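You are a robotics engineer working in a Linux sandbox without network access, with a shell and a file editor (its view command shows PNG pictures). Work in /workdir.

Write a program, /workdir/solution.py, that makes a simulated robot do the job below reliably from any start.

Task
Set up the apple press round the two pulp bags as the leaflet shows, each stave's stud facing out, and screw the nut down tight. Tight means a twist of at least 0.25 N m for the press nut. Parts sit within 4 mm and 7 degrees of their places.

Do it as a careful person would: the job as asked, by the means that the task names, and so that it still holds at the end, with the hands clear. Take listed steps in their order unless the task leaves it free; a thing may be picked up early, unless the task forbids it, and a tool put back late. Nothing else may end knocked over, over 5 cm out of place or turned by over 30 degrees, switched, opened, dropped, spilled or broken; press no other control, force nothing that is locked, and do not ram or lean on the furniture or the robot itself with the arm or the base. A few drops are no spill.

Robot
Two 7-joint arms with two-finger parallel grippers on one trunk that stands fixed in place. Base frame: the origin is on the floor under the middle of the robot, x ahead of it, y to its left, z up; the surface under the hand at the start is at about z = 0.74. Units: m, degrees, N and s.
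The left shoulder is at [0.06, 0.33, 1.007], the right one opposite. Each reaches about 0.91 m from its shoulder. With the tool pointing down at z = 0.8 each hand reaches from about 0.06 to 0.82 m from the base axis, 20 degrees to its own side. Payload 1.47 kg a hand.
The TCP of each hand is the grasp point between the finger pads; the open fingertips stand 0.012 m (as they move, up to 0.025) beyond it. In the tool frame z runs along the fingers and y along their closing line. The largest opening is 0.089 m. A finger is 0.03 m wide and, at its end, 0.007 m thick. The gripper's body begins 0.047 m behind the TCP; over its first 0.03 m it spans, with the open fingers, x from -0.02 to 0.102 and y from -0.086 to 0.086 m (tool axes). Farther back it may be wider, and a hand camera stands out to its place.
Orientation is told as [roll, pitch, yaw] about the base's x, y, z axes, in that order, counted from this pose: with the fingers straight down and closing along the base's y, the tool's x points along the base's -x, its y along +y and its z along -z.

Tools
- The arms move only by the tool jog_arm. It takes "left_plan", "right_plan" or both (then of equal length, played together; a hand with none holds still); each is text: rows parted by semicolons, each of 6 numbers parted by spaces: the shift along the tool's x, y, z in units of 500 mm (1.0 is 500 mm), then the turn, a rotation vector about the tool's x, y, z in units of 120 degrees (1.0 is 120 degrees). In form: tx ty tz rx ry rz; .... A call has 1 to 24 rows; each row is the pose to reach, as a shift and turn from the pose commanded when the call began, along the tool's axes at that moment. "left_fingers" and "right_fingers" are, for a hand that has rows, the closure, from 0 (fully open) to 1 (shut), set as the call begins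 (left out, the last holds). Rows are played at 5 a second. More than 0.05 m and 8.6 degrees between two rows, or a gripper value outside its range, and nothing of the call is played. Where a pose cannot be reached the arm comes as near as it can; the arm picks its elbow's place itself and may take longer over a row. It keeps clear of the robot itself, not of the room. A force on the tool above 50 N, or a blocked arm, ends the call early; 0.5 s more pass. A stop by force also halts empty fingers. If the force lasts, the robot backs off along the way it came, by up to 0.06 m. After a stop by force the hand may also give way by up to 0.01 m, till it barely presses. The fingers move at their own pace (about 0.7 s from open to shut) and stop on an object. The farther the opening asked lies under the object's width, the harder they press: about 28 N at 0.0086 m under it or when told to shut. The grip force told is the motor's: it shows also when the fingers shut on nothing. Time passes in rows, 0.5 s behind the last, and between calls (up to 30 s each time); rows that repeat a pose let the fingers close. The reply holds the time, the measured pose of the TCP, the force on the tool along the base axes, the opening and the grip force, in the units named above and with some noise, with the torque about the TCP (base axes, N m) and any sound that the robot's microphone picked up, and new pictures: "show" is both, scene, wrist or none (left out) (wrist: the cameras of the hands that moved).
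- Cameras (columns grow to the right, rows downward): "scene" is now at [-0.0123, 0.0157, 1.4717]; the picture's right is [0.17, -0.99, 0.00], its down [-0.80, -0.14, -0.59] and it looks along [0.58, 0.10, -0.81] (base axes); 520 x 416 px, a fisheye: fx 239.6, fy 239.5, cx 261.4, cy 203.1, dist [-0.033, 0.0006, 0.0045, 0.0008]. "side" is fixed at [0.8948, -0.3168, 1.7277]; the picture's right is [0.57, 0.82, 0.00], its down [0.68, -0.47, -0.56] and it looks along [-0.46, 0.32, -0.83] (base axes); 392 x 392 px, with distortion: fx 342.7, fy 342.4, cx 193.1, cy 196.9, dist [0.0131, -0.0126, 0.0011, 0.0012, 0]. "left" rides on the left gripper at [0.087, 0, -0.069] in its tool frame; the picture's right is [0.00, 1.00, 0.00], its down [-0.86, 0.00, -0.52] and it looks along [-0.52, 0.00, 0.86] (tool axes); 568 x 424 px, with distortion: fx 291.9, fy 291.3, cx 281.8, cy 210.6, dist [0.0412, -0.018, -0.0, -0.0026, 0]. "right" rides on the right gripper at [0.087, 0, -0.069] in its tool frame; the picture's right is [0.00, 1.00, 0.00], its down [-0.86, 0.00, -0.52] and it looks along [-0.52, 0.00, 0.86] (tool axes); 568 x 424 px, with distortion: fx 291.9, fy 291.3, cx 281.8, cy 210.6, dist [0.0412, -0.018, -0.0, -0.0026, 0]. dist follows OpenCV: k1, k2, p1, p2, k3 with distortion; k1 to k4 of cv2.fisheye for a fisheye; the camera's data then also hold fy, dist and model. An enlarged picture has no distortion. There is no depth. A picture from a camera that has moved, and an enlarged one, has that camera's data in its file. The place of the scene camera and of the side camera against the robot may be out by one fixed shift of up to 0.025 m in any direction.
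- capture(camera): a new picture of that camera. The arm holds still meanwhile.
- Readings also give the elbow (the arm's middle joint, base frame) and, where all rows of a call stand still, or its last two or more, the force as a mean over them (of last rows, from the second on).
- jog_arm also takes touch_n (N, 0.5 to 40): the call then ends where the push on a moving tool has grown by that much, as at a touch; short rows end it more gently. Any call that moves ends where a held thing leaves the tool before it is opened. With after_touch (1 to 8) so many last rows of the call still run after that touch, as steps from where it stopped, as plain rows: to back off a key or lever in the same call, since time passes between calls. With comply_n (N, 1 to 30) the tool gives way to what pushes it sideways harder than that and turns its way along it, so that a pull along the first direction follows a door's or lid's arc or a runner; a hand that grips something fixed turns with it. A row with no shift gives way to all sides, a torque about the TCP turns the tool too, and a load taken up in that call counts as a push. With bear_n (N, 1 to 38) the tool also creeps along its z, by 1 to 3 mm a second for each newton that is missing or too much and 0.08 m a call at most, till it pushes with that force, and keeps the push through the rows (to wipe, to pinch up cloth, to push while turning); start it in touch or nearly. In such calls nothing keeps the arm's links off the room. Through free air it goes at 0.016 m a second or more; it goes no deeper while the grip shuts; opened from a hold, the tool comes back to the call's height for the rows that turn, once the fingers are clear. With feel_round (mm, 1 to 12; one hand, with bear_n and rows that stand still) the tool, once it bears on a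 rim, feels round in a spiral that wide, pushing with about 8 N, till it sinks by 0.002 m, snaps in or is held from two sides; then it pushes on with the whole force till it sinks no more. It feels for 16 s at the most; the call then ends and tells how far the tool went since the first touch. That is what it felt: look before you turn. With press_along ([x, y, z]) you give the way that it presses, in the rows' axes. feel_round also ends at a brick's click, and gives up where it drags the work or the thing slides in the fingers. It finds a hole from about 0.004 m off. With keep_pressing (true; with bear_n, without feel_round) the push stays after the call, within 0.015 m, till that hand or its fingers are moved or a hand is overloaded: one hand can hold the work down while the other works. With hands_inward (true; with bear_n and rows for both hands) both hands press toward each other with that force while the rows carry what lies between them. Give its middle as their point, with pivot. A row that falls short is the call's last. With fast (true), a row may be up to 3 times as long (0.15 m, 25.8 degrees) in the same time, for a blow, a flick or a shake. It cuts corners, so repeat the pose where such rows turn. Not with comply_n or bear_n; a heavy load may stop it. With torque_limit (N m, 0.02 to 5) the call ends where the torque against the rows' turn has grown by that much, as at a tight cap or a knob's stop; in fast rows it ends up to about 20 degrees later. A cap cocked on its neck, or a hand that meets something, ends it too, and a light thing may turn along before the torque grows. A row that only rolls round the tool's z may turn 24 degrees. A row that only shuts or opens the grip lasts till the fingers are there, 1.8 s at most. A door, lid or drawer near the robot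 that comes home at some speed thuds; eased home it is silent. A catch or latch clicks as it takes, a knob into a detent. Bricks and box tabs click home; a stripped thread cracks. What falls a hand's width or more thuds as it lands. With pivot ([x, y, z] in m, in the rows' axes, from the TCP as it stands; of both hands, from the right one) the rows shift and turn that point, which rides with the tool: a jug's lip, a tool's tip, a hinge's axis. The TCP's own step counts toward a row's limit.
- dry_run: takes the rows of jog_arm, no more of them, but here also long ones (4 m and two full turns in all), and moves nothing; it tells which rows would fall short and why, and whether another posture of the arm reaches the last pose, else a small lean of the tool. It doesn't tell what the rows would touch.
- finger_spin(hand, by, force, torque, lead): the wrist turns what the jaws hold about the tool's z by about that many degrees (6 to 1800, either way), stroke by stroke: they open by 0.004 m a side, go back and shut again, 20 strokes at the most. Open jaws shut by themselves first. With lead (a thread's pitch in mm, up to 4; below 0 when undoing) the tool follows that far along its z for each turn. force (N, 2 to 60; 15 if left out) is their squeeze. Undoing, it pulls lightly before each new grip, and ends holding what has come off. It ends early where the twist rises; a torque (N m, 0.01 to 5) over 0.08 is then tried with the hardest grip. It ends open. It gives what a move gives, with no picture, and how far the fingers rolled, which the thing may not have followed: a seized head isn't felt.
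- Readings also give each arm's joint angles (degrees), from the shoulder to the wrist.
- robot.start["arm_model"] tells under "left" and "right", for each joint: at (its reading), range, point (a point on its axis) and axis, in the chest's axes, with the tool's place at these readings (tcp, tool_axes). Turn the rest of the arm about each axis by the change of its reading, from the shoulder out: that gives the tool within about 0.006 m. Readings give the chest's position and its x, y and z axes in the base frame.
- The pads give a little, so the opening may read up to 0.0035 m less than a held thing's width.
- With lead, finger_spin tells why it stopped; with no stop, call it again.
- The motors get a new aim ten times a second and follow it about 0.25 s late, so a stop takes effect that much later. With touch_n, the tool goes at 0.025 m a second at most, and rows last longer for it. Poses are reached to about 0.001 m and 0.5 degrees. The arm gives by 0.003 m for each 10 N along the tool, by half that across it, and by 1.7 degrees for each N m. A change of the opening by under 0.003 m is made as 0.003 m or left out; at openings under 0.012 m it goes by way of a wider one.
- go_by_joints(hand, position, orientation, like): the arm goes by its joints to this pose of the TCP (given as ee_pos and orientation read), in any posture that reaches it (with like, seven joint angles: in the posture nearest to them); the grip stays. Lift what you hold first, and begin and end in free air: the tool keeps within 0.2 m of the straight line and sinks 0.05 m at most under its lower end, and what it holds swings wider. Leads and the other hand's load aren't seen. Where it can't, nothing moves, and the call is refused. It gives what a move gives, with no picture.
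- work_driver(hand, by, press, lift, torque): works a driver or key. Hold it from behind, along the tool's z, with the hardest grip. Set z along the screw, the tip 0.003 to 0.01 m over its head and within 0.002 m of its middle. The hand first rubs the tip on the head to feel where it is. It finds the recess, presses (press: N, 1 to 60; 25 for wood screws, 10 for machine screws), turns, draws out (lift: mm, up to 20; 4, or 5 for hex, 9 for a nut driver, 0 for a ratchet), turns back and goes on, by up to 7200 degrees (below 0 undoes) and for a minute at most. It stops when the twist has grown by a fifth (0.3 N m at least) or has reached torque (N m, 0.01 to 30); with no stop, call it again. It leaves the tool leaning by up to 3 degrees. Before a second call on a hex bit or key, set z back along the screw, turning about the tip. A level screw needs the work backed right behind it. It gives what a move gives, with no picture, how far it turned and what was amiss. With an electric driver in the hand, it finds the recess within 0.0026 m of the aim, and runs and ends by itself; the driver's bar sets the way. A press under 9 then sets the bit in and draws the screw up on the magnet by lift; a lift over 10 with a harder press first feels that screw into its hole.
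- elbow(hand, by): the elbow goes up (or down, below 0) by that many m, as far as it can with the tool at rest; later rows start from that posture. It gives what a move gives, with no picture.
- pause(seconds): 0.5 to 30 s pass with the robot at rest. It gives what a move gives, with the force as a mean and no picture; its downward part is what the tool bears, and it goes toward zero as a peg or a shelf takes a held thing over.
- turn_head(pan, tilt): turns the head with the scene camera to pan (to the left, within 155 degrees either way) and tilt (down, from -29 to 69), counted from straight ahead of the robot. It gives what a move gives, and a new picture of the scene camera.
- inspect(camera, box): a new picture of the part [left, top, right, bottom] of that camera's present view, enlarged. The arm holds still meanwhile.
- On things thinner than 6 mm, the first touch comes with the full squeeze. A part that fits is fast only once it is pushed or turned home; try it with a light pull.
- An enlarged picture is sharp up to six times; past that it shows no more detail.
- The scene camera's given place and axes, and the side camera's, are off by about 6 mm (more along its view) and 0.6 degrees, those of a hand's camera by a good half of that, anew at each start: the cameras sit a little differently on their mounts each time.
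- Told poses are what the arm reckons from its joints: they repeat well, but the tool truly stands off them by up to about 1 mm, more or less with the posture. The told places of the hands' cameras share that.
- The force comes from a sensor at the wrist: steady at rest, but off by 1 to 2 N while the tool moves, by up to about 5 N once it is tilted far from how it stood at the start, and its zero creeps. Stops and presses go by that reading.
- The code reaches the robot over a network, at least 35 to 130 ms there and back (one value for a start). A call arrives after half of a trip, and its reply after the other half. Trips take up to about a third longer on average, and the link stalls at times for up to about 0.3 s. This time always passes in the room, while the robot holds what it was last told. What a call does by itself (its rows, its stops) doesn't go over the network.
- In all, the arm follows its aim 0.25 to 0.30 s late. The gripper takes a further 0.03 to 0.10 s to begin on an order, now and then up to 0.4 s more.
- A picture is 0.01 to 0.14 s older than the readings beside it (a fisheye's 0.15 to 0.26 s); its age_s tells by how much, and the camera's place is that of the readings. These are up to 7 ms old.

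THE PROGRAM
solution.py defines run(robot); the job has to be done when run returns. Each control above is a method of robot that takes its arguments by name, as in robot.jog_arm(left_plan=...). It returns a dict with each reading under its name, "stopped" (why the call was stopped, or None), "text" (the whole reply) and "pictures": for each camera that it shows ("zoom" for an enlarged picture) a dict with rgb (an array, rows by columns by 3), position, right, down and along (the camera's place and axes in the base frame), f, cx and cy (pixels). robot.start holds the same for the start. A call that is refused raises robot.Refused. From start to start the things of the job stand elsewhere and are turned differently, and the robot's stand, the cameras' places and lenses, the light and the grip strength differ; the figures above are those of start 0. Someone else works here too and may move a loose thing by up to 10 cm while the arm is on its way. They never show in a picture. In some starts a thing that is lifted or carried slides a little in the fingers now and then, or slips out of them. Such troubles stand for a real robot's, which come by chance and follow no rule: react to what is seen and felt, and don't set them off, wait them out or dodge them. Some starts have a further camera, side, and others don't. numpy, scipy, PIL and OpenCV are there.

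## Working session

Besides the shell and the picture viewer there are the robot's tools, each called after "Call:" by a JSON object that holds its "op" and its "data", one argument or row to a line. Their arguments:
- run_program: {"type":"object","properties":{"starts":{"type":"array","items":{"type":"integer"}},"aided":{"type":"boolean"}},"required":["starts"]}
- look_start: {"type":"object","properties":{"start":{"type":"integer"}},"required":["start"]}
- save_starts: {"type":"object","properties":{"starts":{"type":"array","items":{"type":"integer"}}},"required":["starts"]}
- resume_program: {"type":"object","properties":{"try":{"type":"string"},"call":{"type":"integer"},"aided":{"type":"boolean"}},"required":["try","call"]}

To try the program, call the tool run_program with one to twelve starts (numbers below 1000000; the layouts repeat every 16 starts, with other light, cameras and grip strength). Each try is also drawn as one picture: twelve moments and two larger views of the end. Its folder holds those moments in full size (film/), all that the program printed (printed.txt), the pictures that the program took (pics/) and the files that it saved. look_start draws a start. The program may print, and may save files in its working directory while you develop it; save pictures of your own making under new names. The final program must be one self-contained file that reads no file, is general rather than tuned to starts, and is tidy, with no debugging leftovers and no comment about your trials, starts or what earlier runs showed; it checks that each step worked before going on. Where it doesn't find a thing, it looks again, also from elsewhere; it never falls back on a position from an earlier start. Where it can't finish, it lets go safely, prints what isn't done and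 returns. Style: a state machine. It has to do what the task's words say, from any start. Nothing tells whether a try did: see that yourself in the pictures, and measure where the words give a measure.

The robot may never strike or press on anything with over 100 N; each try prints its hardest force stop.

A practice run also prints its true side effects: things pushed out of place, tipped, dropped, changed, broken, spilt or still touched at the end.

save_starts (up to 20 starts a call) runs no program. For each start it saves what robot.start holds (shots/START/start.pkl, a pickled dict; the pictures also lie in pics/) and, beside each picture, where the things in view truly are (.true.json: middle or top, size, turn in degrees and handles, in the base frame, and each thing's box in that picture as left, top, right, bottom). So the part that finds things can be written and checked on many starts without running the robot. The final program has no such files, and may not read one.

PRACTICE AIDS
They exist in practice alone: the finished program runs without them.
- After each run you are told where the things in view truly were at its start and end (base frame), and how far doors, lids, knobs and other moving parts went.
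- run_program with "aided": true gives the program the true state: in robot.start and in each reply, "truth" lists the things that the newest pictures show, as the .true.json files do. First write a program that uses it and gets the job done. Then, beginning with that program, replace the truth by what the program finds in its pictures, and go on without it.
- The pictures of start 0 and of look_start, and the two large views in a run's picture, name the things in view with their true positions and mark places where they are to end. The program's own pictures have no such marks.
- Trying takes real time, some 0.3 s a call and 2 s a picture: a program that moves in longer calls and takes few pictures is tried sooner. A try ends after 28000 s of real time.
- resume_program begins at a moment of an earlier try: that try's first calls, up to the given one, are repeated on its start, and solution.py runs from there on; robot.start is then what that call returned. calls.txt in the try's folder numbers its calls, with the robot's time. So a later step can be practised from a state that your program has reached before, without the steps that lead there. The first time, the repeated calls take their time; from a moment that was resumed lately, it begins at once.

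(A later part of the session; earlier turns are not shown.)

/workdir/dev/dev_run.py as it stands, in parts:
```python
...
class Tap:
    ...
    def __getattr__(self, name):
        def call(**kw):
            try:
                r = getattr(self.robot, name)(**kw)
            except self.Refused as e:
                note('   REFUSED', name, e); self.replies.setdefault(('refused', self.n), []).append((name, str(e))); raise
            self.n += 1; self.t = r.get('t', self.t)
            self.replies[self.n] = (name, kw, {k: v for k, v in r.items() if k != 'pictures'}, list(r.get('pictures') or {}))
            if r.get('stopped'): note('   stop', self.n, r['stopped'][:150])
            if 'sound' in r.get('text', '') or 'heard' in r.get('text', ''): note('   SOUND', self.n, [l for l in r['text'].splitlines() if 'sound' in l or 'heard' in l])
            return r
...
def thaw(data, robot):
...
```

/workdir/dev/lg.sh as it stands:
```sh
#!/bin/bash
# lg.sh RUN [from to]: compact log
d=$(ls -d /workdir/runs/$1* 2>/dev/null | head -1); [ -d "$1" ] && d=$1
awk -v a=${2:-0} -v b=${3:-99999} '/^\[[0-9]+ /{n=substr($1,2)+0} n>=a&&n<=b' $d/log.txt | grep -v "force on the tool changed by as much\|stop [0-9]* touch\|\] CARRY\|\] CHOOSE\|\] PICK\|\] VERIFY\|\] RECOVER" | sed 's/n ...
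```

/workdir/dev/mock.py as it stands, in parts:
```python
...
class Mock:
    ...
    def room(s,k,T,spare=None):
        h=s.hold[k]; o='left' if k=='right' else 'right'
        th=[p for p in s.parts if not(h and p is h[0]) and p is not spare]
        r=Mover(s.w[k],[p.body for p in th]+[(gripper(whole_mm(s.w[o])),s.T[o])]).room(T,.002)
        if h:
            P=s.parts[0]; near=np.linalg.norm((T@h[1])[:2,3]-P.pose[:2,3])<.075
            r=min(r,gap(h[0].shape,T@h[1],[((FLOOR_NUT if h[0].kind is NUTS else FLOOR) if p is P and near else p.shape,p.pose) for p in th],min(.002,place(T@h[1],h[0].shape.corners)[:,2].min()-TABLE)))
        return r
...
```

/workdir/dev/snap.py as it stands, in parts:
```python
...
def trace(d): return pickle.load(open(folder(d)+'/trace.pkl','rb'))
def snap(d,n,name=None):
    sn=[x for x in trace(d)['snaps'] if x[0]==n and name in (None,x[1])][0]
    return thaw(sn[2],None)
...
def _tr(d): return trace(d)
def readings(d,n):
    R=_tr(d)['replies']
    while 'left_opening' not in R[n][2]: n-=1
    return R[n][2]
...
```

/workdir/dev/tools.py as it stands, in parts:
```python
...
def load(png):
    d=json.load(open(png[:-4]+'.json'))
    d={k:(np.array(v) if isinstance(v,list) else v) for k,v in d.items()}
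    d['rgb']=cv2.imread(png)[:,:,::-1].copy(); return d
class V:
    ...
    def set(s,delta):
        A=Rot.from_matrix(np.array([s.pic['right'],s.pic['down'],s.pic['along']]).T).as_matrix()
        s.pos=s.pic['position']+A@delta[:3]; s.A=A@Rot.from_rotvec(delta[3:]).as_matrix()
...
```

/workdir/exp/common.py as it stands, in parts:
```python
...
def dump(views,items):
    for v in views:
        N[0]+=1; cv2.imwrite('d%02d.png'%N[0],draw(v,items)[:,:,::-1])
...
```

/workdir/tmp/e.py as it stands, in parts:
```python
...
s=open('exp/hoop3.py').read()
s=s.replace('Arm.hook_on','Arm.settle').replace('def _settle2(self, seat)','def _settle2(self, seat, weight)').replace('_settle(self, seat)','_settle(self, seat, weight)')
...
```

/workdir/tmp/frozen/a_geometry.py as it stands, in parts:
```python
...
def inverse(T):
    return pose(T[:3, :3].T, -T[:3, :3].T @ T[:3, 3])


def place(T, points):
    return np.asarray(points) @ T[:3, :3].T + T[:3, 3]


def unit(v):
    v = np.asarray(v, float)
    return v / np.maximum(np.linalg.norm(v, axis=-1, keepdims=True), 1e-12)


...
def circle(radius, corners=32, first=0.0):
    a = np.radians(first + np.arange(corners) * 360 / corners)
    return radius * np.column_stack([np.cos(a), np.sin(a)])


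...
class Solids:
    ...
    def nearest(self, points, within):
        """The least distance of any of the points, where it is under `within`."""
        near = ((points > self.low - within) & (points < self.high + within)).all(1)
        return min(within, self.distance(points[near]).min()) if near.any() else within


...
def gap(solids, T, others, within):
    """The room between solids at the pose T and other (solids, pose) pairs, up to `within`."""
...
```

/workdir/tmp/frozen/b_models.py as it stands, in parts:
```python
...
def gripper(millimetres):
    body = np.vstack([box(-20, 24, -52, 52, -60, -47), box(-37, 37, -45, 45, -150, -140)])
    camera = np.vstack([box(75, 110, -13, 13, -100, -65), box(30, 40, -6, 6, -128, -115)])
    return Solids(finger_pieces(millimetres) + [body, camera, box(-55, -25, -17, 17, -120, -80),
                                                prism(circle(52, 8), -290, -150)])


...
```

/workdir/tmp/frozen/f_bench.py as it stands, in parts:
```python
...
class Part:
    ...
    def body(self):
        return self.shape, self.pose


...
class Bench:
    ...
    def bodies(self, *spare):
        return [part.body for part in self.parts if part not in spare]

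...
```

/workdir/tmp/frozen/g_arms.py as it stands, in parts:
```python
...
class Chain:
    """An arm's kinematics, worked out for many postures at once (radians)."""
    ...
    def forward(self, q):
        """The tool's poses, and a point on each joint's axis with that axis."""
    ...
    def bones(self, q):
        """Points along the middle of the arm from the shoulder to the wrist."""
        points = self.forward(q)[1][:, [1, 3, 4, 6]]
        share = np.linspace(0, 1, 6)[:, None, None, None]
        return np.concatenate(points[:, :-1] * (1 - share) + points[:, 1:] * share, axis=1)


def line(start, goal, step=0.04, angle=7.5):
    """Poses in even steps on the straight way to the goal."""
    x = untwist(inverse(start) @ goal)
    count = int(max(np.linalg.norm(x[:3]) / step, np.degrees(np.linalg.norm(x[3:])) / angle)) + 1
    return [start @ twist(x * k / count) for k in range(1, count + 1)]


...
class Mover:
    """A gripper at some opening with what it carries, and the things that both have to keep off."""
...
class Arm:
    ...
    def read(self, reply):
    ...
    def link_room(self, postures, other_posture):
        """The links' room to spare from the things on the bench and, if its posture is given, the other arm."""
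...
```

```bash
cd /workdir && cat dev/snap.py; cat dev/lib.py; cat dev/ed.py
```

```text
"""helpers to look into a snapshot: job=snap('tmp/mock/16',66,'seat')"""
import sys,os; sys.path.insert(0,'/workdir/dev')
exec(compile(open('/workdir/dev/lib.py').read(),'/workdir/dev/lib.py','exec'))
exec(compile(open('/workdir/dev/dev_run.py').read(),'/workdir/dev/dev_run.py','exec'))
def note(*a): print(*[round(float(x),3) if isinstance(x,(float,np.floating)) else x for x in a])
def folder(d): return d if os.path.isdir(d) else glob.glob(f'/workdir/runs/{d}*')[0]
def trace(d): return pickle.load(open(folder(d)+'/trace.pkl','rb'))
def snap(d,n,name=None):
    sn=[x for x in trace(d)['snaps'] if x[0]==n and name in (None,x[1])][0]
    return thaw(sn[2],None)
from tools import pic_files
@functools.cache
def _tr(d): return trace(d)
def readings(d,n):
    R=_tr(d)['replies']
    while 'left_opening' not in R[n][2]: n-=1
    return R[n][2]
def view(d,n,job):
    kw=_tr(d)['replies'][n][1]; r=readings(d,n); arm=job.arms[kw['camera']=='right']
    return View(load(pic_files(folder(d))[n]),arm.camera,tool_of(r,arm.side),r[arm.side+'_opening'])
def over(v,items,k=2,r=1.,blockers=()):
    im=cv2.resize(v.rgb,None,fx=k,fy=k,interpolation=cv2.INTER_CUBIC)
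    for i,(sh,T) in enumerate(items): draw(im,v,sh,T,[(0,255,255),(0,255,0),(255,0,255)][i%3],k,blockers,r)
    return im
import glob, sys, pickle, json, time
sys.path.insert(0,'/workdir/dev')
for f in sorted(glob.glob(__import__('os').environ.get('SRC','/workdir/src')+'/[a-y]_*.py')): exec(compile(open(f).read(),f,'exec'))
from tools import save, grid, load
R0=np.diag([-1.,1,-1])
def tool_of(r,side): return pose(Rotation.from_euler('xyz',r[side+'_orientation'],degrees=True).as_matrix()@R0,r[side+'_ee_pos'])
NOM=pose(np.array([[0,1,0],[-0.8556,0,-0.5176],[-0.5176,0,0.8556]]).T,[0.087,0,-0.069])
def told_of(p): return pose(Rotation.from_matrix(np.column_stack([p['right'],p['down'],p['along']])).as_matrix(),p['position'])
def load_rec(s):
    rec=pickle.load(open(glob.glob(f'/workdir/runs/00[67]_start{s}/rec.pkl')[0],'rb'))
    cams={}; vs=[]
    for r in rec:
        T=told_of(r['pic'])@inverse(NOM)
        if r['side'] not in cams: cams[r['side']]=Camera(r['pic'],T)
        v=View(r['pic'],cams[r['side']],T,0.0889); v.side=r['side']; v.tag=r['tag']; vs.append(v)
    return cams,vs
def truth(s):
    th={}
    for f in glob.glob(f'/workdir/shots/{s%16}/pics/*.true.json'):
        for t in json.load(open(f))['things']: th[(t['name'],tuple(t['centre']))]=t
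    return list(th.values())
def draw(im,view,shape,T,col=(0,255,255),scale=1,blockers=(),r=1.0):
    ok=visible_edges(shape,T,view,blockers)
    for p in view.project(place(T,shape.points[ok]))[0]:
        p=(p+.5)*scale-.5
        cv2.circle(im,(int(p[0]*16),int(p[1]*16)),int(16*r),col,-1,cv2.LINE_AA,4)
    return im
def load_cal(s):
    cal=pickle.load(open('/workdir/tmp/cal.pkl','rb'))
    cams,vs=load_rec(s)
    for k in cams: cams[k].mount=cal[s][1][k]
    return cal[s][0],cams,vs
def onz(v,uv,z):
    d=v.pose[:3,:3]@np.r_[(np.array(uv,float)-v.centre)/v.f,1]; e=v.pose[:3,3]
    return e+d*(z-e[2])/d[2]
def tri(vs,uvs):
    M=np.zeros((3,3));b=np.zeros(3)
    for v,uv in zip(vs,uvs):
        d=unit(v.pose[:3,:3]@np.r_[(np.array(uv,float)-v.centre)/v.f,1]);Q=np.eye(3)-np.outer(d,d);M+=Q;b+=Q@v.pose[:3,3]
    P=np.linalg.solve(M,b); return P,np.array([np.linalg.norm(v.project(P)[0]-uv) for v,uv in zip(vs,uvs)])
def crop(v,P,half,scale):
    u=v.project(np.array(P))[0].round().astype(int)
    M=np.array([[scale,0,(half-u[0]+.5)*scale-.5],[0,scale,(half-u[1]+.5)*scale-.5]],float)
    return cv2.warpAffine(v.rgb,M,(2*half*scale,2*half*scale),flags=cv2.INTER_CUBIC),M
def cropdraw(v,P,half,scale,items,r=1.0):
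    im,M=crop(v,P,half,scale)
    for shape,T in items:
        ok=visible_edges(shape,T,v,())
        for p in v.project(place(T,shape.points[ok]))[0]:
            p=M@np.r_[p,1]; cv2.circle(im,(int(p[0]*16),int(p[1]*16)),int(16*r),(0,255,255),-1,cv2.LINE_AA,4)
    return im
def edges_of(*pieces): return joined(*[hull_edges(p) for p in pieces])
def pfit(build,p0,Ts,viewsets,names=None,reaches=(4,3,2,1.5,1,1),step=3.0,allowed=None,prior=5.0,blockers=None):
    """build(p)->(pieces,edges); poses Ts (one per view set) and parameters fitted together"""
    p=np.array(p0,float); Ts=list(Ts); n=len(p)
    allowed=spread(5,5,.01,.001,.001,5) if allowed is None else allowed
    for reach in reaches:
        pcs,ed=build(p); sh=Shape(pcs,ed,step)
        cnt=[len(spaced(a,b,step)) for a,b,_,_ in ed]
        def pts(q): return np.vstack([a+(np.arange(c)[:,None]+.5)/c*(b-a) for (a,b,_,_),c in zip(build(q)[1],cnt)])*MM
        D=np.stack([(pts(p+0.01*e)-sh.points)/0.01 for e in np.eye(n)],-1)
        ms=[];maps=[]
        for k,(T,vs) in enumerate(zip(Ts,viewsets)):
            for v in vs:
                seen=visible_edges(sh,T,v,blockers[k] if blockers else ())
                if seen.sum()<4: continue
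                m=Match(sh,T,v,reach*MM,seen)
                rows=np.zeros((len(m.gaps),n+6*len(Ts)))
                rows[:,:n]=np.einsum('ni,nij->nj',m.rows[:,:3],D[seen]); rows[:,n+6*k:n+6*k+6]=m.rows
                m.rows=rows; ms.append(m); maps.append(np.eye(rows.shape[1]))
        x=d=solve_matches(ms,maps,np.r_[np.full(n,prior),np.tile(allowed,len(Ts))],np.zeros(n+6*len(Ts)))
        p+=x[:n]; Ts=[T@twist(x[n+6*k:n+6*k+6]) for k,T in enumerate(Ts)]
    print(dict(zip(names or range(n),p.round(2).tolist())),'doubt',d[:n].round(2),'q %.2f'%np.concatenate([m.agreement for m in ms]).mean())
    return p,Ts,Shape(*build(p),step)
def ortho(vs,x0,x1,y0,y1,res,z=0.74,mode='median'):
    xs=np.arange(x1,x0,-res); ys=np.arange(y1,y0,-res)
    G=np.stack(np.broadcast_arrays(xs[:,None],ys[None,:],z),-1)
    out=[]
    for v in vs:
        u,d=v.project(G); im=sample(v.rgb.astype(np.float32),u)
        ok=(u>1).all(-1)&(u<v.size-2).all(-1)&(d>0)
        if v.tag=='survey': ok&=(u[...,1]<265)
        im[~ok]=np.nan; out.append(im)
    import warnings
    with warnings.catch_warnings():
        warnings.simplefilter('ignore'); return np.nan_to_num(np.nanmedian(out,0)).astype(np.uint8)
def sub(f,a,b,n=1):
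    s=open(f).read(); assert s.count(a)==n,(f,a,s.count(a)); open(f,'w').write(s.replace(a,b))
def between(f,a,b,new):
    s=open(f).read(); i=s.index(a); j=s.index(b,i); open(f,'w').write(s[:i]+new+s[j:])
GEO,MOD,VIEW,SEARCH,K,B,A,P,J=['/workdir/src/'+n+'.py' for n in 'a_geometry b_models c_views d_search e_kinds f_bench g_arms h_plans i_job'.split()]
D,M='/workdir/dev/dev_run.py','/workdir/dev/mock.py'
```

```bash
cd /workdir && W=150 dev/lg.sh 030_start1 | grep -B2 -A1 "REFUSED\|SETBACK" | cut -c1-150 | head -90; grep -c REFUSED runs/0[12]*/log.txt | grep -v ":0"
```

```text
 grip 10.0 [-0.7 -0.4 -0.3] [-0.9 1.3 2. ]
[129 t=255,50] LINE_UP Placing r stave at [432 89 948] tip [576 -53 893] z [-0.29 0.21 -0.93] o0.02 seat 1
 REFUSED go_by_joints it found no way there; nothing moved
 SETBACK the right arm has no clear way
[131 t=259,50] LINE_UP Placing r stave at [432 89 948] tip [541 -38 893] z [-0.36 0. -0.93] o0.02 seat 2
--
 refit stave True q 0.894 c 0.875 n 93.0 [-1.2 0.1 1.9 -0.2 0.7 -0.7]
 ease [0.5 3.2 -13.4 0.1 0.3 -0.3] [-0.4 0.2 1.3]
 SETBACK the fingers met something on their way to the stave
[173 t=336,59] SURVEY 
--
 refit stave True q 0.549 c 0.806 n 81.0 [-10.6 -2.4 -2.2 4. -0.1 6.7]
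 ease [-0.3 0.1 -22. 0. 0.1 0. ] [-0.4 -0.4 -0.2]
 SETBACK the fingers met something on their way to the stave
[271 t=538,99] SURVEY 
--
[278 t=545,104] LOOK Pick l stave at [590 183 753] tip [0 -17 -4] z [0.07 -0.03 -1. ] o0.019 way 3
 refit stave False q 0.299 c 0.756 n 122.0 [-1.9 -4.7 -1.3 -0.8 -0.4 5.7]
 SETBACK the stave is not where it was
[282 t=554,104] SURVEY 
--
 refit stave True q 0.82 c 0.852 n 78.0 [0.5 3.8 -3.3 1.9 -0.1 3.1]
 ease [-0.7 0.3 -2.7 -0.2 0. -0.1] [0.1 0. -0.1]
 SETBACK the fingers met something on their way to the stave
[299 t=583,109] SURVEY 
--
 stud False flip 0 [nan nan 0.12 0.17]
 refit stave True q 0.908 c 0.969 n 92.0 [-0.2 -0.2 0.7 -0.1 -1.1 1.8]
 SETBACK the stave has less room than it seemed
[352 t=682,128] SURVEY 
--
 grip 30.0 [-0.2 0.6 -0.4] [-0.6 -0.8 -1.7]
[366 t=704,142] HAND_OVER HandOver r stave at [598 -525 868] tip [422 43 941] z [0.49 0.73 -0.49]
 REFUSED go_by_joints it found no way there; nothing moved
 SETBACK the right arm has no clear way
[367 t=715,153] HAND_OVER HandOver r stave at [598 -525 868] tip [422 44 961] z [0.49 0.45 -0.75]
--
 feel True [-1.7 -0.6 -5.4 -0.1 -0.2 -0.1] [0.3 0.5 0. ] [0. 0.03 0. ]
 seated stave True q 0.89 n 108.0 [0.7 -0. 0.8 0.6 -0.2 0.1]
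 SETBACK no stave is in sight
[434 t=897,268] SURVEY 
--
 grip 10.0 [-0.3 -0.3 -0.5] [0. 1.6 1.6]
[493 t=1020,301] LINE_UP Placing r stave at [434 86 947] tip [592 -127 897] z [0.18 0.56 -0.81] o0.02 seat 9
 REFUSED go_by_joints it found no way there; nothing moved
 SETBACK the right arm has no clear way
[495 t=1023,301] LINE_UP Placing r stave at [434 86 947] tip [592 -127 897] z [0.18 0.56 -0.81] o0.02 seat 9
 REFUSED go_by_joints it found no way there; nothing moved
 SETBACK the right arm has no clear way
[496 t=1025,301] LINE_UP Placing r stave at [434 86 947] tip [592 -127 897] z [0.18 0.56 -0.81] o0.02 seat 9
 REFUSED go_by_joints it found no way there; nothing moved
 SETBACK the right arm has no clear way
[497 t=1026,302] LINE_UP Placing r stave at [434 86 947] tip [592 -127 897] z [0.18 0.56 -0.81] o0.02 seat 9
 REFUSED go_by_joints it found no way there; nothing moved
 SETBACK the right arm has no clear way
[498 t=1027,302] SET_DOWN 
--
REL 9 True 11 [-0.22 0.57 -0.44] [534. -99. 870.] 0 0000000000 r 65.06
 [536. -102. 801.] 0 5025555005 r 62.35
 SETBACK end
END 693 1358.5 323.123
runs/012_start3/log.txt:6
runs/014_start0/log.txt:1
runs/014_start5/log.txt:3
runs/016_start0/log.txt:1
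runs/029_start1/log.txt:1
```

```bash
cd /workdir && cat > tmp/t.py <<'E'
exec(open('dev/snap.py').read())
def show(run,n,name,side):
    job=snap(run,n,name); arm=job.arms[side=='r']; o=arm.other
    print(run,n,name,'q',np.degrees(arm.joints).round(),'other',np.degrees(o.joints).round())
    tools,pts,_=arm.chain.forward(arm.joints[None]); print(' tcp',tools[0,:3,3]*1000,'elbow',pts[0,3]*1000,'wrist',pts[0,5]*1000)
    tools,pts,_=o.chain.forward(o.joints[None]); print(' o tcp',tools[0,:3,3]*1000,'elbow',pts[0,3]*1000,'wrist',pts[0,5]*1000, 'home',o.is_home)
    R=_tr(run)['replies']
    for k in range(n-3,n+4):
        if k in R: print('  ',k,R[k][0],{a:np.round(b,2) for a,b in R[k][1].items() if a in('hand','position','like')},[a[:5] for a in R[k][1] if 'plan' in a])
        if ('refused',k) in R: print('  refused after',k,len(R['refused',k]))
    return job
show('030_start2',312,'hand_over','l'); show('030_start2',334,'line_up','l');j=show('030_start2',336,'line_up','l')
print(np.degrees(j.arms[0].chain.low),np.degrees(j.arms[0].chain.high), np.degrees(j.plan.posture))
E
python3 tmp/t.py
```

```text
030_start2 312 hand_over q [ 23.  -4.  -1. 136.  22.  43.  96.] other [-34. -50. -13. 148.  16.  63. -49.]
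 tcp [452.28 132.06 893.36] elbow [  91.33  318.34 1302.75] wrist [ 375.    207.47 1128.02]
 o tcp [ 320.25 -511.17 1067.32] elbow [-104.76 -233.74 1235.45] wrist [ 150.45 -473.91 1258.27] home True
   309 jog_arm {} ['left_']
   310 jog_arm {} ['left_']
   311 jog_arm {} ['left_']
   312 jog_arm {} ['left_']Traceback (most recent call last):
  File "/workdir/tmp/t.py", line 12, in <module>
    show('030_start2',312,'hand_over','l'); show('030_start2',334,'line_up','l');j=show('030_start2',336,'line_up','l')
    ~~~~^^^^^^^^^^^^^^^^^^^^^^^^^^^^^^^^^^
  File "/workdir/tmp/t.py", line 9, in show
    if k in R: print('  ',k,R[k][0],{a:np.round(b,2) for a,b in R[k][1].items() if a in('hand','position','like')},[a[:5] for a in R[k][1] if 'plan' in a])
                                       ~~~~~~~~^^^^^
    return _wrapfunc(a, 'round', decimals=decimals, out=out)
    return _wrapit(obj, method, *args, **kwds)
    result = getattr(arr, method)(*args, **kwds)
numpy._core._exceptions._UFuncNoLoopError: ufunc 'multiply' did not contain a loop with signature matching types (dtype('<U4'), dtype('float64')) -> None
```

```bash
cd /workdir && sed -i "s/self.replies.setdefault(('refused', self.n), \[\]).append((name, str(e)))/self.replies.setdefault(('refused', self.n), []).append((name, str(e), kw))/" dev/dev_run.py && cat > tmp/t.py <<'E'
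exec(open('dev/snap.py').read())
class Stop(Exception): pass
class Replay:
    class Refused(Exception): pass
    def __init__(s,run,n): s.R=_tr(run)['replies']; s.n=n; s.t=0; s.run=run; s.left={}; s.out=[]
    def __getattr__(s,name):
        def call(**kw):
            k=('refused',s.n)
            if name=='go_by_joints' and k in s.R and s.left.setdefault(k,len(s.R[k]))>0:
                s.left[k]-=1; s.out.append((s.n,kw)); raise s.Refused('x')
            if s.n+1 not in s.R or s.R[s.n+1][0]!=name or name in('inspect','capture'): raise Stop
            s.n+=1; return s.R[s.n][2]
        return call
res=[]
def note(*a): pass
for run in ('030_start1','030_start2'):
    tr=_tr(run); R=tr['replies']
    for k in [k for k in R if isinstance(k,tuple)]:
        sn=[x for x in tr['snaps'] if x[0]<=k[1] and x[1] in('line_up','hand_over')][-1]
        rb=Replay(run,sn[0]); job=thaw(sn[2],rb)
        try: getattr(job,sn[1])()
        except (Stop,Setback) as e: pass
        for n,kw in rb.out:
            if n==k[1]: res.append((run,n,kw,readings(run,n),False))
    for n in R:
        if not isinstance(n,tuple) and R[n][0]=='go_by_joints' and n>1: res.append((run,n-1,R[n][1],readings(run,n-1),True))
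pickle.dump((res,job.arms[0].chain.__dict__,job.arms[1].chain.__dict__),open('tmp/gbj.pkl','wb'))
for run,n,kw,r,ok in res:
    if not ok: print(run[-1],n,kw['hand'][0],np.round(r[kw['hand']+'_joint angles']),np.round(kw['like']),np.round(r[kw['hand']+'_ee_pos'],2),np.round(kw['position'],2))
print(np.degrees(job.arms[0].chain.low),np.degrees(job.arms[0].chain.high))
E
python3 tmp/t.py
```

```text
1 130 r [ 32. -11.  14. 141. -38.  11. -30.] [ 20.  41.   4.  49.  16. 101.  61.] [0.41 0.05 0.99] [ 0.59 -0.04  1.03]
1 366 r [-26.   8.   1. 125.  20.  32. -49.] [ 17.  13.   4. 127. -66. -33.  16.] [ 0.56 -0.53  0.89] [0.52 0.04 1.  ]
1 494 r [ 28.   0.   3. 154. -33. -38. -59.] [  9.   9.   1. 105.  39.  55.  98.] [0.43 0.03 0.97] [ 0.61 -0.13  1.03]
1 495 r [ 28.   0.   3. 154. -33. -38. -59.] [  9.   9.   1. 105.  39.  55.  98.] [0.43 0.03 0.97] [ 0.61 -0.13  1.03]
1 496 r [ 28.   0.   3. 154. -33. -38. -59.] [  9.   9.   1. 105.  39.  55.  98.] [0.43 0.03 0.97] [ 0.61 -0.13  1.03]
1 497 r [ 28.   0.   3. 154. -33. -38. -59.] [  9.   9.   1. 105.  39.  55.  98.] [0.43 0.03 0.97] [ 0.61 -0.13  1.03]
2 313 l [ 31. -28.   5. 139.   9.  52.  86.] [ 52.  11.   3. 140.  -9. -23.   5.] [0.37 0.08 1.03] [ 0.37 -0.16  0.92]
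2 314 l [ 31. -28.   5. 139.   9.  52.  86.] [ 59.  14.   2. 141.  12. -30. -21.] [0.37 0.08 1.02] [ 0.38 -0.16  0.92]
2 335 l [ 53.   2.   0. 145. -16. -22.  10.] [ 46.  26.   3.  75. -23.  78. -91.] [ 0.36 -0.14  0.97] [ 0.53 -0.07  1.03]
2 336 l [ 53.   2.   0. 145. -16. -22.  10.] [ 43.  41.  -0.  49. -19.  98. -66.] [ 0.36 -0.14  0.97] [ 0.56 -0.03  1.03]
2 337 l [ 53.   2.   0. 145. -16. -22.  10.] [ 46.  26.   3.  75. -23.  78. -91.] [ 0.36 -0.14  0.97] [ 0.53 -0.07  1.03]
2 339 l [ 53.   2.   0. 145. -16. -22.  10.] [ 43.  41.  -0.  49. -19.  98. -66.] [ 0.36 -0.14  0.97] [ 0.56 -0.03  1.03]
2 340 l [ 53.   2.   0. 145. -16. -22.  10.] [ 46.  26.   3.  75. -23.  78. -91.] [ 0.36 -0.14  0.97] [ 0.53 -0.07  1.03]
2 341 l [ 53.   2.   0. 145. -16. -22.  10.] [ 43.  41.  -0.  49. -19.  98. -66.] [ 0.36 -0.14  0.97] [ 0.56 -0.03  1.03]
2 343 l [ 53.   2.   0. 145. -16. -22.  10.] [ 46.  26.   3.  75. -23.  78. -91.] [ 0.36 -0.14  0.97] [ 0.53 -0.07  1.03]
2 344 l [ 53.   2.   0. 145. -16. -22.  10.] [ 43.  41.  -0.  49. -19.  98. -66.] [ 0.36 -0.14  0.97] [ 0.56 -0.03  1.03]
2 345 l [ 53.   2.   0. 145. -16. -22.  10.] [ 46.  26.   3.  75. -23.  78. -91.] [ 0.36 -0.14  0.97] [ 0.53 -0.07  1.03]
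[-175. -116. -175.   -3. -175.  -95. -175.] [175. 118. 175. 181. 175. 178. 175.]
```

```bash
cd /workdir && cat > tmp/t.py <<'E'
exec(open('dev/snap.py').read())
res,cl,cr=pickle.load(open('tmp/gbj.pkl','rb'))
ch={}
for k,d in (('left',cl),('right',cr)): ch[k]=Chain.__new__(Chain); ch[k].__dict__.update(d)
rows=[]
for run,n,kw,r,ok in res:
    h=kw['hand']; c=ch[h]; o='left' if h=='right' else 'right'
    q0=np.radians(r[h+'_joint angles']); q1=np.radians(kw['like']); Q=np.linspace(q0,q1,41)
    T,P,_=c.forward(Q); p=T[:,:3,3]; e=p[[0,-1]]
    off=np.linalg.norm(p-np.linspace(*e,41),axis=1).max()
    d=unit(e[1]-e[0]); s=np.clip((p-e[0])@d,0,np.linalg.norm(e[1]-e[0])); near=np.linalg.norm(p-e[0]-s[:,None]*d,axis=1).max()
    sink=e[:,2].min()-p[:,2].min()
    w=P[:,5,2]; wl=e[:,2].min()-w.min()
    ob=ch[o].bones(np.radians(r[o+'_joint angles'])[None])[0]; oT=ch[o].forward(np.radians(r[o+'_joint angles'])[None])[0][0]
    hb=np.concatenate([c.bones(Q).reshape(-1,3),p-.08*T[:,:3,2],p])
    ob=np.vstack([ob,oT[:3,3],oT[:3,3]-.08*oT[:3,2]])
    arms=np.linalg.norm(hb[:,None]-ob,axis=2).min()
    rows.append((ok,run[-1],n,h[0],off,near,sink,wl,arms,np.degrees(Q[:,5].min()),np.degrees(Q[:,3].max()),np.degrees(abs(q1-q0).max())))
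for x in rows:
    if not x[0]: print(*x[:4],np.round(x[4:],3))
print()
A=[x for x in rows if x[0]]
for i,sg in ((4,-1),(5,-1),(6,-1),(7,-1),(8,1),(9,1)):
    print(i,[(x[1],x[2],round(float(x[i]),3)) for x in sorted(A,key=lambda x:sg*x[i])[:6]])
E
python3 tmp/t.py
```

```text
False 1 130 r [  0.08   0.02   0.    -0.15   0.43  10.8  141.4   92.02]
False 1 366 r [  0.16   0.14   0.    -0.18   0.51 -32.55 126.81  86.17]
False 1 494 r [  0.12   0.06   0.01  -0.06   0.48 -38.   153.8  156.84]
False 1 495 r [  0.12   0.06   0.01  -0.06   0.48 -38.   153.8  156.84]
False 1 496 r [  0.12   0.06   0.01  -0.06   0.48 -38.   153.8  156.84]
False 1 497 r [  0.12   0.06   0.01  -0.06   0.48 -38.   153.8  156.84]
False 2 313 l [  0.05   0.05   0.    -0.1    0.36 -22.96 140.4   81.36]
False 2 314 l [  0.04   0.04   0.    -0.08   0.36 -30.34 141.01 107.5 ]
False 2 335 l [  0.06   0.06   0.01  -0.08   0.35 -22.4  145.1  101.01]
False 2 336 l [  0.09   0.09   0.01  -0.08   0.35 -22.4  145.   120.85]
False 2 337 l [  0.06   0.06   0.01  -0.08   0.35 -22.4  145.   101.01]
False 2 339 l [  0.09   0.09   0.01  -0.08   0.35 -22.4  145.   120.85]
False 2 340 l [  0.06   0.06   0.01  -0.08   0.35 -22.4  145.   101.01]
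False 2 341 l [  0.09   0.09   0.01  -0.08   0.35 -22.4  145.   120.85]
False 2 343 l [  0.06   0.06   0.01  -0.08   0.35 -22.4  145.   101.01]
False 2 344 l [  0.09   0.09   0.01  -0.08   0.35 -22.4  145.   120.85]
False 2 345 l [  0.06   0.06   0.01  -0.08   0.35 -22.4  145.   101.01]

4 [('1', 486, 0.189), ('1', 387, 0.186), ('2', 184, 0.178), ('2', 210, 0.177), ('2', 73, 0.171), ('2', 324, 0.171)]
5 [('1', 387, 0.165), ('2', 184, 0.163), ('1', 486, 0.161), ('2', 210, 0.16), ('2', 102, 0.159), ('2', 73, 0.159)]
6 [('1', 191, 0.038), ('1', 461, 0.033), ('1', 440, 0.03), ('1', 202, 0.027), ('1', 28, 0.016), ('1', 438, 0.016)]
7 [('2', 242, -0.018), ('2', 234, -0.018), ('2', 103, -0.035), ('2', 111, -0.035), ('1', 102, -0.036), ('1', 104, -0.036)]
8 [('2', 191, 0.089), ('1', 329, 0.09), ('1', 493, 0.094), ('2', 217, 0.095), ('1', 104, 0.095), ('1', 102, 0.095)]
9 [('1', 104, -50.1), ('1', 102, -50.081), ('2', 242, -49.2), ('2', 234, -48.538), ('2', 103, -41.717), ('2', 157, -41.616)]
```

```bash
cd /workdir && cat > tmp/t.py <<'E'
exec(open('dev/snap.py').read())
res,cl,cr=pickle.load(open('tmp/gbj.pkl','rb'))
ch={}
for k,d in (('left',cl),('right',cr)): ch[k]=Chain.__new__(Chain); ch[k].__dict__.update(d)
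res=[x for x in res if not x[4]]
jogs=[]
for f in sorted(glob.glob('runs/0*/trace.pkl')):
    try: R=pickle.load(open(f,'rb'))['replies']
    except Exception: continue
    for n in R:
        if isinstance(n,tuple): continue
        if R[n][0]=='go_by_joints' and n-1 in R:
            m=n-1
            while m in R and 'left_opening' not in R[m][2]: m-=1
            if m in R:
                kw=dict(R[n][1]); ok=abs(np.array(kw['like'])-R[n][2][kw['hand']+'_joint angles']).max()<15
                res.append((f[5:15],n,kw,R[m][2],True if ok else None))
        if R[n][0]=='jog_arm':
            for h in('left','right'):
                if h+'_plan' in R[n][1]: jogs.append((h,R[n][2][h+'_joint angles']))
pickle.dump((res,jogs),open('tmp/gbj2.pkl','wb'))
print(len(res))
ims=[]
for h in('left','right'):
    im=np.full((640,760,3),255,np.uint8)
    px=lambda q:(int(380+2*q[6]),int(440-2.3*q[5]))
    for hh,q in jogs:
        if hh==h: cv2.circle(im,px(q),2,(0,160,0),-1)
    for run,n,kw,r,ok in sorted(res,key=lambda x:x[4] is not True):
        if kw['hand']==h: cv2.line(im,px(r[h+'_joint angles']),px(kw['like']),(170,170,255) if ok else (255,0,0) if ok is False else (255,0,255),1 if ok else 2,cv2.LINE_AA)
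    cv2.line(im,(380,0),(380,640),(0,0,0)); cv2.line(im,(0,440),(760,440),(0,0,0)); ims.append(im)
cv2.imwrite('tmp/a.png',np.hstack(ims)[...,::-1])
E
python3 tmp/t.py
```

```text
1361
```

View /workdir/tmp/a.png

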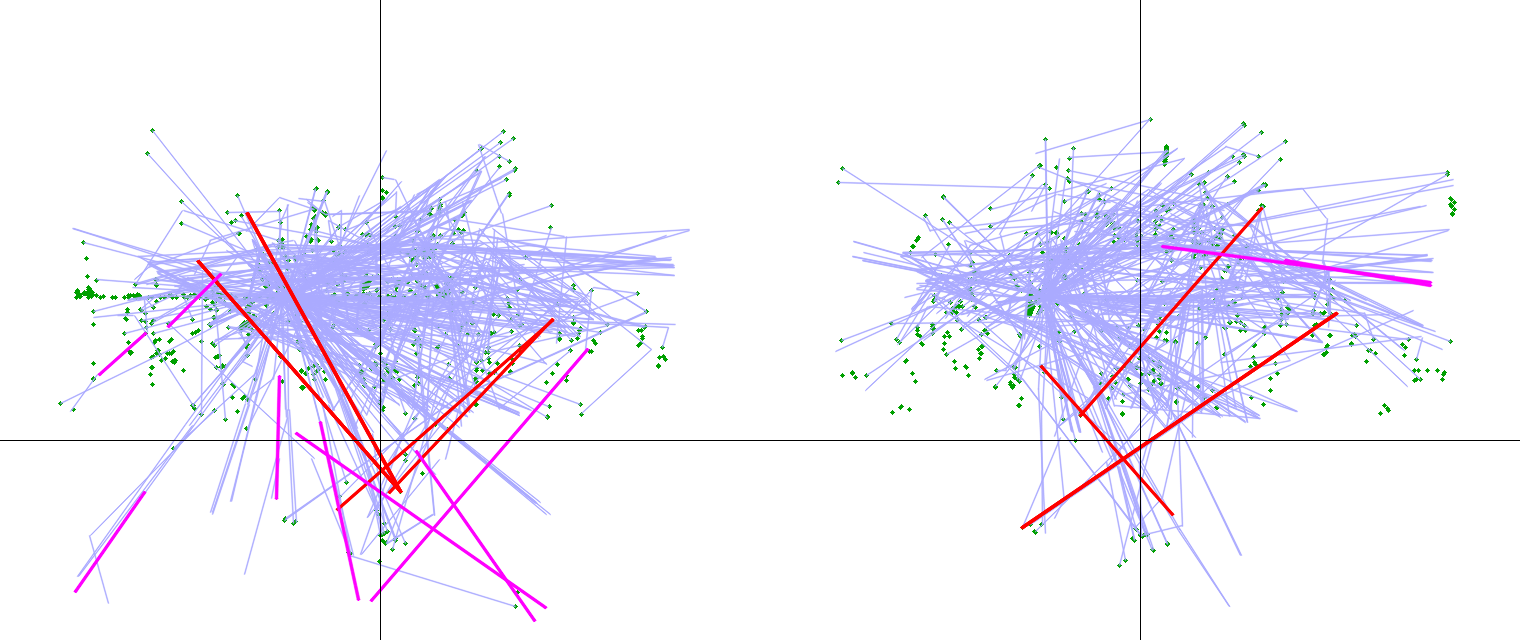

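```bash
cd /workdir && cat > tmp/t.py <<'E'
exec(open('dev/snap.py').read())
_,cl,cr=pickle.load(open('tmp/gbj.pkl','rb')); res,jogs=pickle.load(open('tmp/gbj2.pkl','rb'))
ch={}
for k,d in (('left',cl),('right',cr)): ch[k]=Chain.__new__(Chain); ch[k].__dict__.update(d)
rows=[];seen=set()
names='wristR elbowR camR handR elbowhead low_body low_cam wristlow camoff wristoff elbowz elbowlow'.split()
for run,n,kw,r,ok in res:
    h=kw['hand']; c=ch[h]
    q0=np.radians(r[h+'_joint angles']); q1=np.radians(kw['like']); Q=np.linspace(q0,q1,31)
    key=(ok,*np.round(q0,2),*np.round(q1,2))
    if key in seen: continue
    seen.add(key)
    T,P,_=c.forward(Q); p=T[:,:3,3]; lo=p[[0,-1],2].min()
    cam=(T@[.11,0,-.07,1])[:,:3]; body=np.array([place(t,gripper(20).corners)[:,2].min() if False else place(t,gripper(.02).corners)[:,2].min() for t in T])
    R_=lambda x:np.linalg.norm(x[:,:2],axis=1).min()
    off=lambda x:np.linalg.norm(x-np.linspace(x[0],x[-1],31),axis=1).max()
    f=[R_(P[:,5]),R_(P[:,3]),R_(cam),R_(p-.1*T[:,:3,2]),np.linalg.norm(P[:,3]-[0,0,1.45],axis=1).min(),body.min()-lo,cam[:,2].min()-lo,P[:,5,2].min()-lo,off(cam),off(P[:,5]),P[:,3,2].min(),body.min()-body[[0,-1]].min()]
    rows.append((ok,run,n,h[0],*f))
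np.set_printoptions(precision=3); print(names)
for x in rows:
    if x[0] is False: print(*x[1:4],np.round(x[4:],3))
A=np.array([x[4:] for x in rows if x[0]])
for q in (0,1,5,50,95,100): print(q,np.percentile(A,q,axis=0))
E
python3 tmp/t.py
```

```text
['wristR', 'elbowR', 'camR', 'handR', 'elbowhead', 'low_body', 'low_cam', 'wristlow', 'camoff', 'wristoff', 'elbowz', 'elbowlow']
030_start1 130 r [ 0.289  0.31   0.347  0.352  0.346 -0.024  0.06   0.15   0.161  0.056  1.194  0.   ]
030_start1 366 r [ 0.469  0.337  0.479  0.475  0.377 -0.028  0.103  0.179  0.141  0.032  1.282  0.   ]
030_start1 494 r [ 0.349  0.32   0.318  0.378  0.354 -0.035  0.044  0.055  0.231  0.031  1.289 -0.006]
030_start2 313 l [ 0.259  0.272  0.413  0.342  0.319 -0.027  0.13   0.096  0.097  0.026  1.284  0.   ]
030_start2 314 l [ 0.226  0.255  0.397  0.339  0.307 -0.027  0.127  0.08   0.102  0.032  1.279  0.   ]
030_start2 335 l [ 0.26   0.27   0.389  0.324  0.323 -0.036  0.065  0.082  0.096  0.03   1.246 -0.01 ]
030_start2 336 l [ 0.26   0.269  0.389  0.324  0.323 -0.038  0.072  0.082  0.109  0.053  1.192 -0.012]
0 [ 0.061  0.079  0.129  0.152  0.262 -0.101 -0.099 -0.025  0.001  0.     0.946 -0.033]
1 [ 0.157  0.181  0.216  0.208  0.28  -0.078 -0.074  0.022  0.001  0.001  1.148 -0.015]
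5 [ 0.197  0.236  0.305  0.269  0.305 -0.051 -0.034  0.047  0.005  0.003  1.178 -0.006]
50 [ 0.383  0.292  0.499  0.453  0.345 -0.028  0.07   0.202  0.032  0.022  1.248  0.   ]
95 [ 0.563  0.355  0.651  0.59   0.401 -0.024  0.124  0.255  0.157  0.12   1.298  0.   ]
100 [ 0.736  0.537  0.813  0.75   0.719 -0.023  0.13   0.258  0.215  0.222  1.304  0.   ]
```

```bash
cd /workdir && cat > tmp/t.py <<'E'
exec(open('dev/snap.py').read())
res,cl,cr=pickle.load(open('tmp/gbj.pkl','rb'))
rows=[];seen=set()
for run,n,kw,r,ok in res:
    h=kw['hand']
    q0=np.radians(r[h+'_joint angles']); q1=np.radians(kw['like']); Q=np.linspace(q0,q1,31)
    key=(ok,*np.round(q0,2),*np.round(q1,2))
    if key in seen or n<30: continue
    seen.add(key)
    sn=[x for x in _tr(run)['snaps'] if x[0]<=n][-1]; job=thaw(sn[2],None); arm=job.arms[h=='right']
    if not arm.held: continue
    T,P,_=arm.chain.forward(Q); th=job.bench.bodies(arm.held)
    g=[Mover(arm.width,th).room(t,.15,0) for t in T]
    l=[gap(arm.held.shape,t@arm.hold,th,.15) for t in T]
    b=[arm.link_room(q[None],None)+.08 for q in Q]
    low=np.array([place(t@arm.hold,arm.held.shape.corners)[:,2].min() for t in T])
    bones=arm.chain.bones(Q).reshape(-1,3)
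    lk=min(s.nearest(place(inverse(U),bones),.3) for s,U in th)
    tilt=np.degrees(np.arccos(-T[:,2,2])); up=(T@arm.hold)[:,2,2]
    own=min(Mover(arm.width,[(arm.held.shape,arm.hold)]).room(np.eye(4),.1,-9),1)
    rows.append((ok,run[-1],n,h[0],arm.held.kind.name[:5],min(g),min(l),lk,low.min()-low[[0,-1]].min(),low.min()-T[[0,-1],2,3].min(),tilt[0],tilt.max(),tilt[-1]))
np.set_printoptions(precision=3)
for x in sorted(rows,key=lambda x:min(x[5:7])): print(*x[:5],np.round(x[5:],3))
E
python3 tmp/t.py | head -60
```

```text
True 2 349 l stave [ 0.029 -0.004  0.118  0.    -0.048 54.453 54.453 45.447]
True 2 350 l stave [ 0.067  0.012  0.22   0.    -0.065 45.316 45.316 30.913]
True 1 499 r stave [ 0.053  0.017  0.201 -0.005 -0.126 61.051 61.051 35.968]
True 1 207 r stave [ 0.058  0.022  0.215  0.    -0.117 21.034 22.527 22.527]
True 1 202 r stave [ 0.066  0.022  0.19  -0.056 -0.136 53.692 53.692 21.04 ]
True 2 140 r stave [ 0.04   0.022  0.218  0.    -0.117 21.021 21.373 21.373]
True 2 87 r bag [ 0.047  0.022  0.195  0.    -0.078 22.219 22.293 21.711]
True 2 312 l stave [ 0.022  0.031  0.152  0.    -0.032 15.95  17.734 17.734]
True 2 129 l stave [ 0.022  0.059  0.094 -0.001 -0.057 49.187 64.727 64.727]
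True 2 67 l bag [ 0.036  0.023  0.175  0.    -0.079  9.787  9.991  9.991]
True 1 377 l stave [ 0.045  0.023  0.179 -0.059 -0.101 65.949 65.949 20.78 ]
False 2 313 l stave [ 0.024  0.023  0.14   0.    -0.025 17.6   51.049 51.049]
True 1 99 l stave [ 0.041  0.023  0.173  0.    -0.117 20.85  20.85  12.752]
True 1 107 l stave [ 0.041  0.023  0.174  0.    -0.118 12.78  20.877 20.877]
True 1 211 r stave [ 0.061  0.023  0.217  0.    -0.12  22.332 22.332 21.307]
True 1 518 r stave [ 0.06   0.023  0.218  0.    -0.117 11.062 21.292 21.292]
True 1 157 l stave [ 0.039  0.024  0.19  -0.03  -0.115 42.143 42.143 20.704]
True 1 228 r stave [ 0.053  0.024  0.207  0.    -0.108 12.981 20.667 20.667]
True 2 218 l stave [ 0.047  0.024  0.2   -0.019 -0.108 33.35  33.35  20.751]
True 1 368 r stave [ 0.024  0.031  0.142  0.    -0.036 28.219 41.503 41.503]
True 1 425 r stave [ 0.06   0.025  0.214  0.    -0.107 32.826 32.826 21.105]
True 1 191 l stave [ 0.047  0.025  0.147 -0.032 -0.087 68.247 68.247 18.022]
True 2 294 l stave [ 0.067  0.025  0.175  0.    -0.118 31.539 31.539 20.824]
False 1 494 r stave [ 0.026  0.026  0.118 -0.034 -0.096 61.154 61.154 35.958]
False 1 130 r stave [ 0.054  0.026  0.198 -0.009 -0.094 41.991 41.991 21.158]
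True 1 203 r stave [ 0.06   0.026  0.217  0.    -0.117 21.084 21.084 21.04 ]
True 1 53 l bag [ 0.07   0.026  0.234 -0.    -0.097  6.974 21.292 21.292]
True 2 192 r stave [ 0.06   0.026  0.215 -0.    -0.114 11.706 20.991 20.991]
True 2 244 r stave [ 0.06   0.026  0.212 -0.001 -0.111 22.934 22.934 20.914]
True 2 167 l stave [ 0.06   0.026  0.212  0.    -0.108 32.406 32.406 21.383]
True 2 102 r stave [ 0.026  0.028  0.198 -0.001 -0.028  4.997 65.065 65.065]
True 2 267 l stave [ 0.06   0.026  0.204 -0.008 -0.097 33.122 33.122 21.172]
True 2 234 l stave [ 0.026  0.061  0.096 -0.    -0.059 51.13  68.797 68.797]
False 2 335 l stave [ 0.055  0.026  0.169 -0.037 -0.098 54.566 54.566 20.916]
False 2 336 l stave [ 0.058  0.026  0.169 -0.04  -0.101 54.666 54.666 20.868]
True 1 378 l stave [ 0.06   0.027  0.217  0.    -0.116 20.755 20.78  20.78 ]
True 1 331 r stave [ 0.059  0.027  0.208 -0.018 -0.1   58.529 58.529 35.857]
True 1 341 r stave [ 0.059  0.027  0.209  0.    -0.122 34.443 35.865 35.865]
True 1 255 l stave [ 0.059  0.027  0.192  0.    -0.109 31.836 31.836 21.154]
False 1 366 r stave [ 0.027  0.066  0.126  0.    -0.032 19.371 60.78  60.78 ]
True 1 335 r stave [ 0.059  0.028  0.208  0.    -0.121 35.947 35.947 34.349]
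False 2 314 l stave [ 0.036  0.028  0.135  0.    -0.026 17.459 54.962 54.962]
True 1 147 r stave [ 0.028  0.028  0.187 -0.002 -0.03   3.691 48.515 48.515]
True 1 68 l bag [ 0.05   0.029  0.197 -0.001 -0.08  22.071 22.071 21.795]
True 2 233 l stave [ 0.029  0.044  0.111  0.    -0.028  5.488 51.214 51.214]
True 1 131 r stave [ 0.044  0.029  0.173 -0.004 -0.121 41.991 41.991 21.272]
True 2 113 l stave [ 0.056  0.03   0.173  0.    -0.117 32.761 32.761 20.779]
True 1 95 l stave [ 0.052  0.031  0.173  0.    -0.117 42.147 42.147 21.051]
True 1 414 l stave [ 0.052  0.032  0.159  0.    -0.027  4.483 18.572 18.572]
True 1 535 r hoop [ 0.036  0.032  0.152  0.    -0.027  0.487  0.487  0.118]
True 2 52 l bag [ 0.075  0.032  0.217  0.    -0.078 21.923 22.012 22.012]
True 2 128 l stave [ 0.034  0.032  0.127 -0.    -0.029  5.718 49.16  49.16 ]
True 2 156 r stave [ 0.044  0.033  0.138  0.    -0.027  4.733 32.527 32.527]
True 1 94 l stave [ 0.035  0.077  0.118  0.    -0.043 65.506 65.506 41.927]
True 2 139 r stave [ 0.07   0.039  0.196 -0.02  -0.127 32.553 32.553 21.373]
True 1 320 l stave [ 0.046  0.041  0.183  0.    -0.069 16.379 25.826 25.826]
True 1 484 l stave [ 0.045  0.041  0.161  0.    -0.03   9.143 28.786 28.786]
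True 1 187 l stave [ 0.041  0.07   0.149 -0.002 -0.033  9.152 68.208 68.208]
True 1 534 r hoop [ 0.05   0.043  0.167  0.    -0.028  0.204  0.296  0.258]
True 1 319 l stave [ 0.043  0.048  0.197  0.    -0.034 22.092 22.092 16.427]
```

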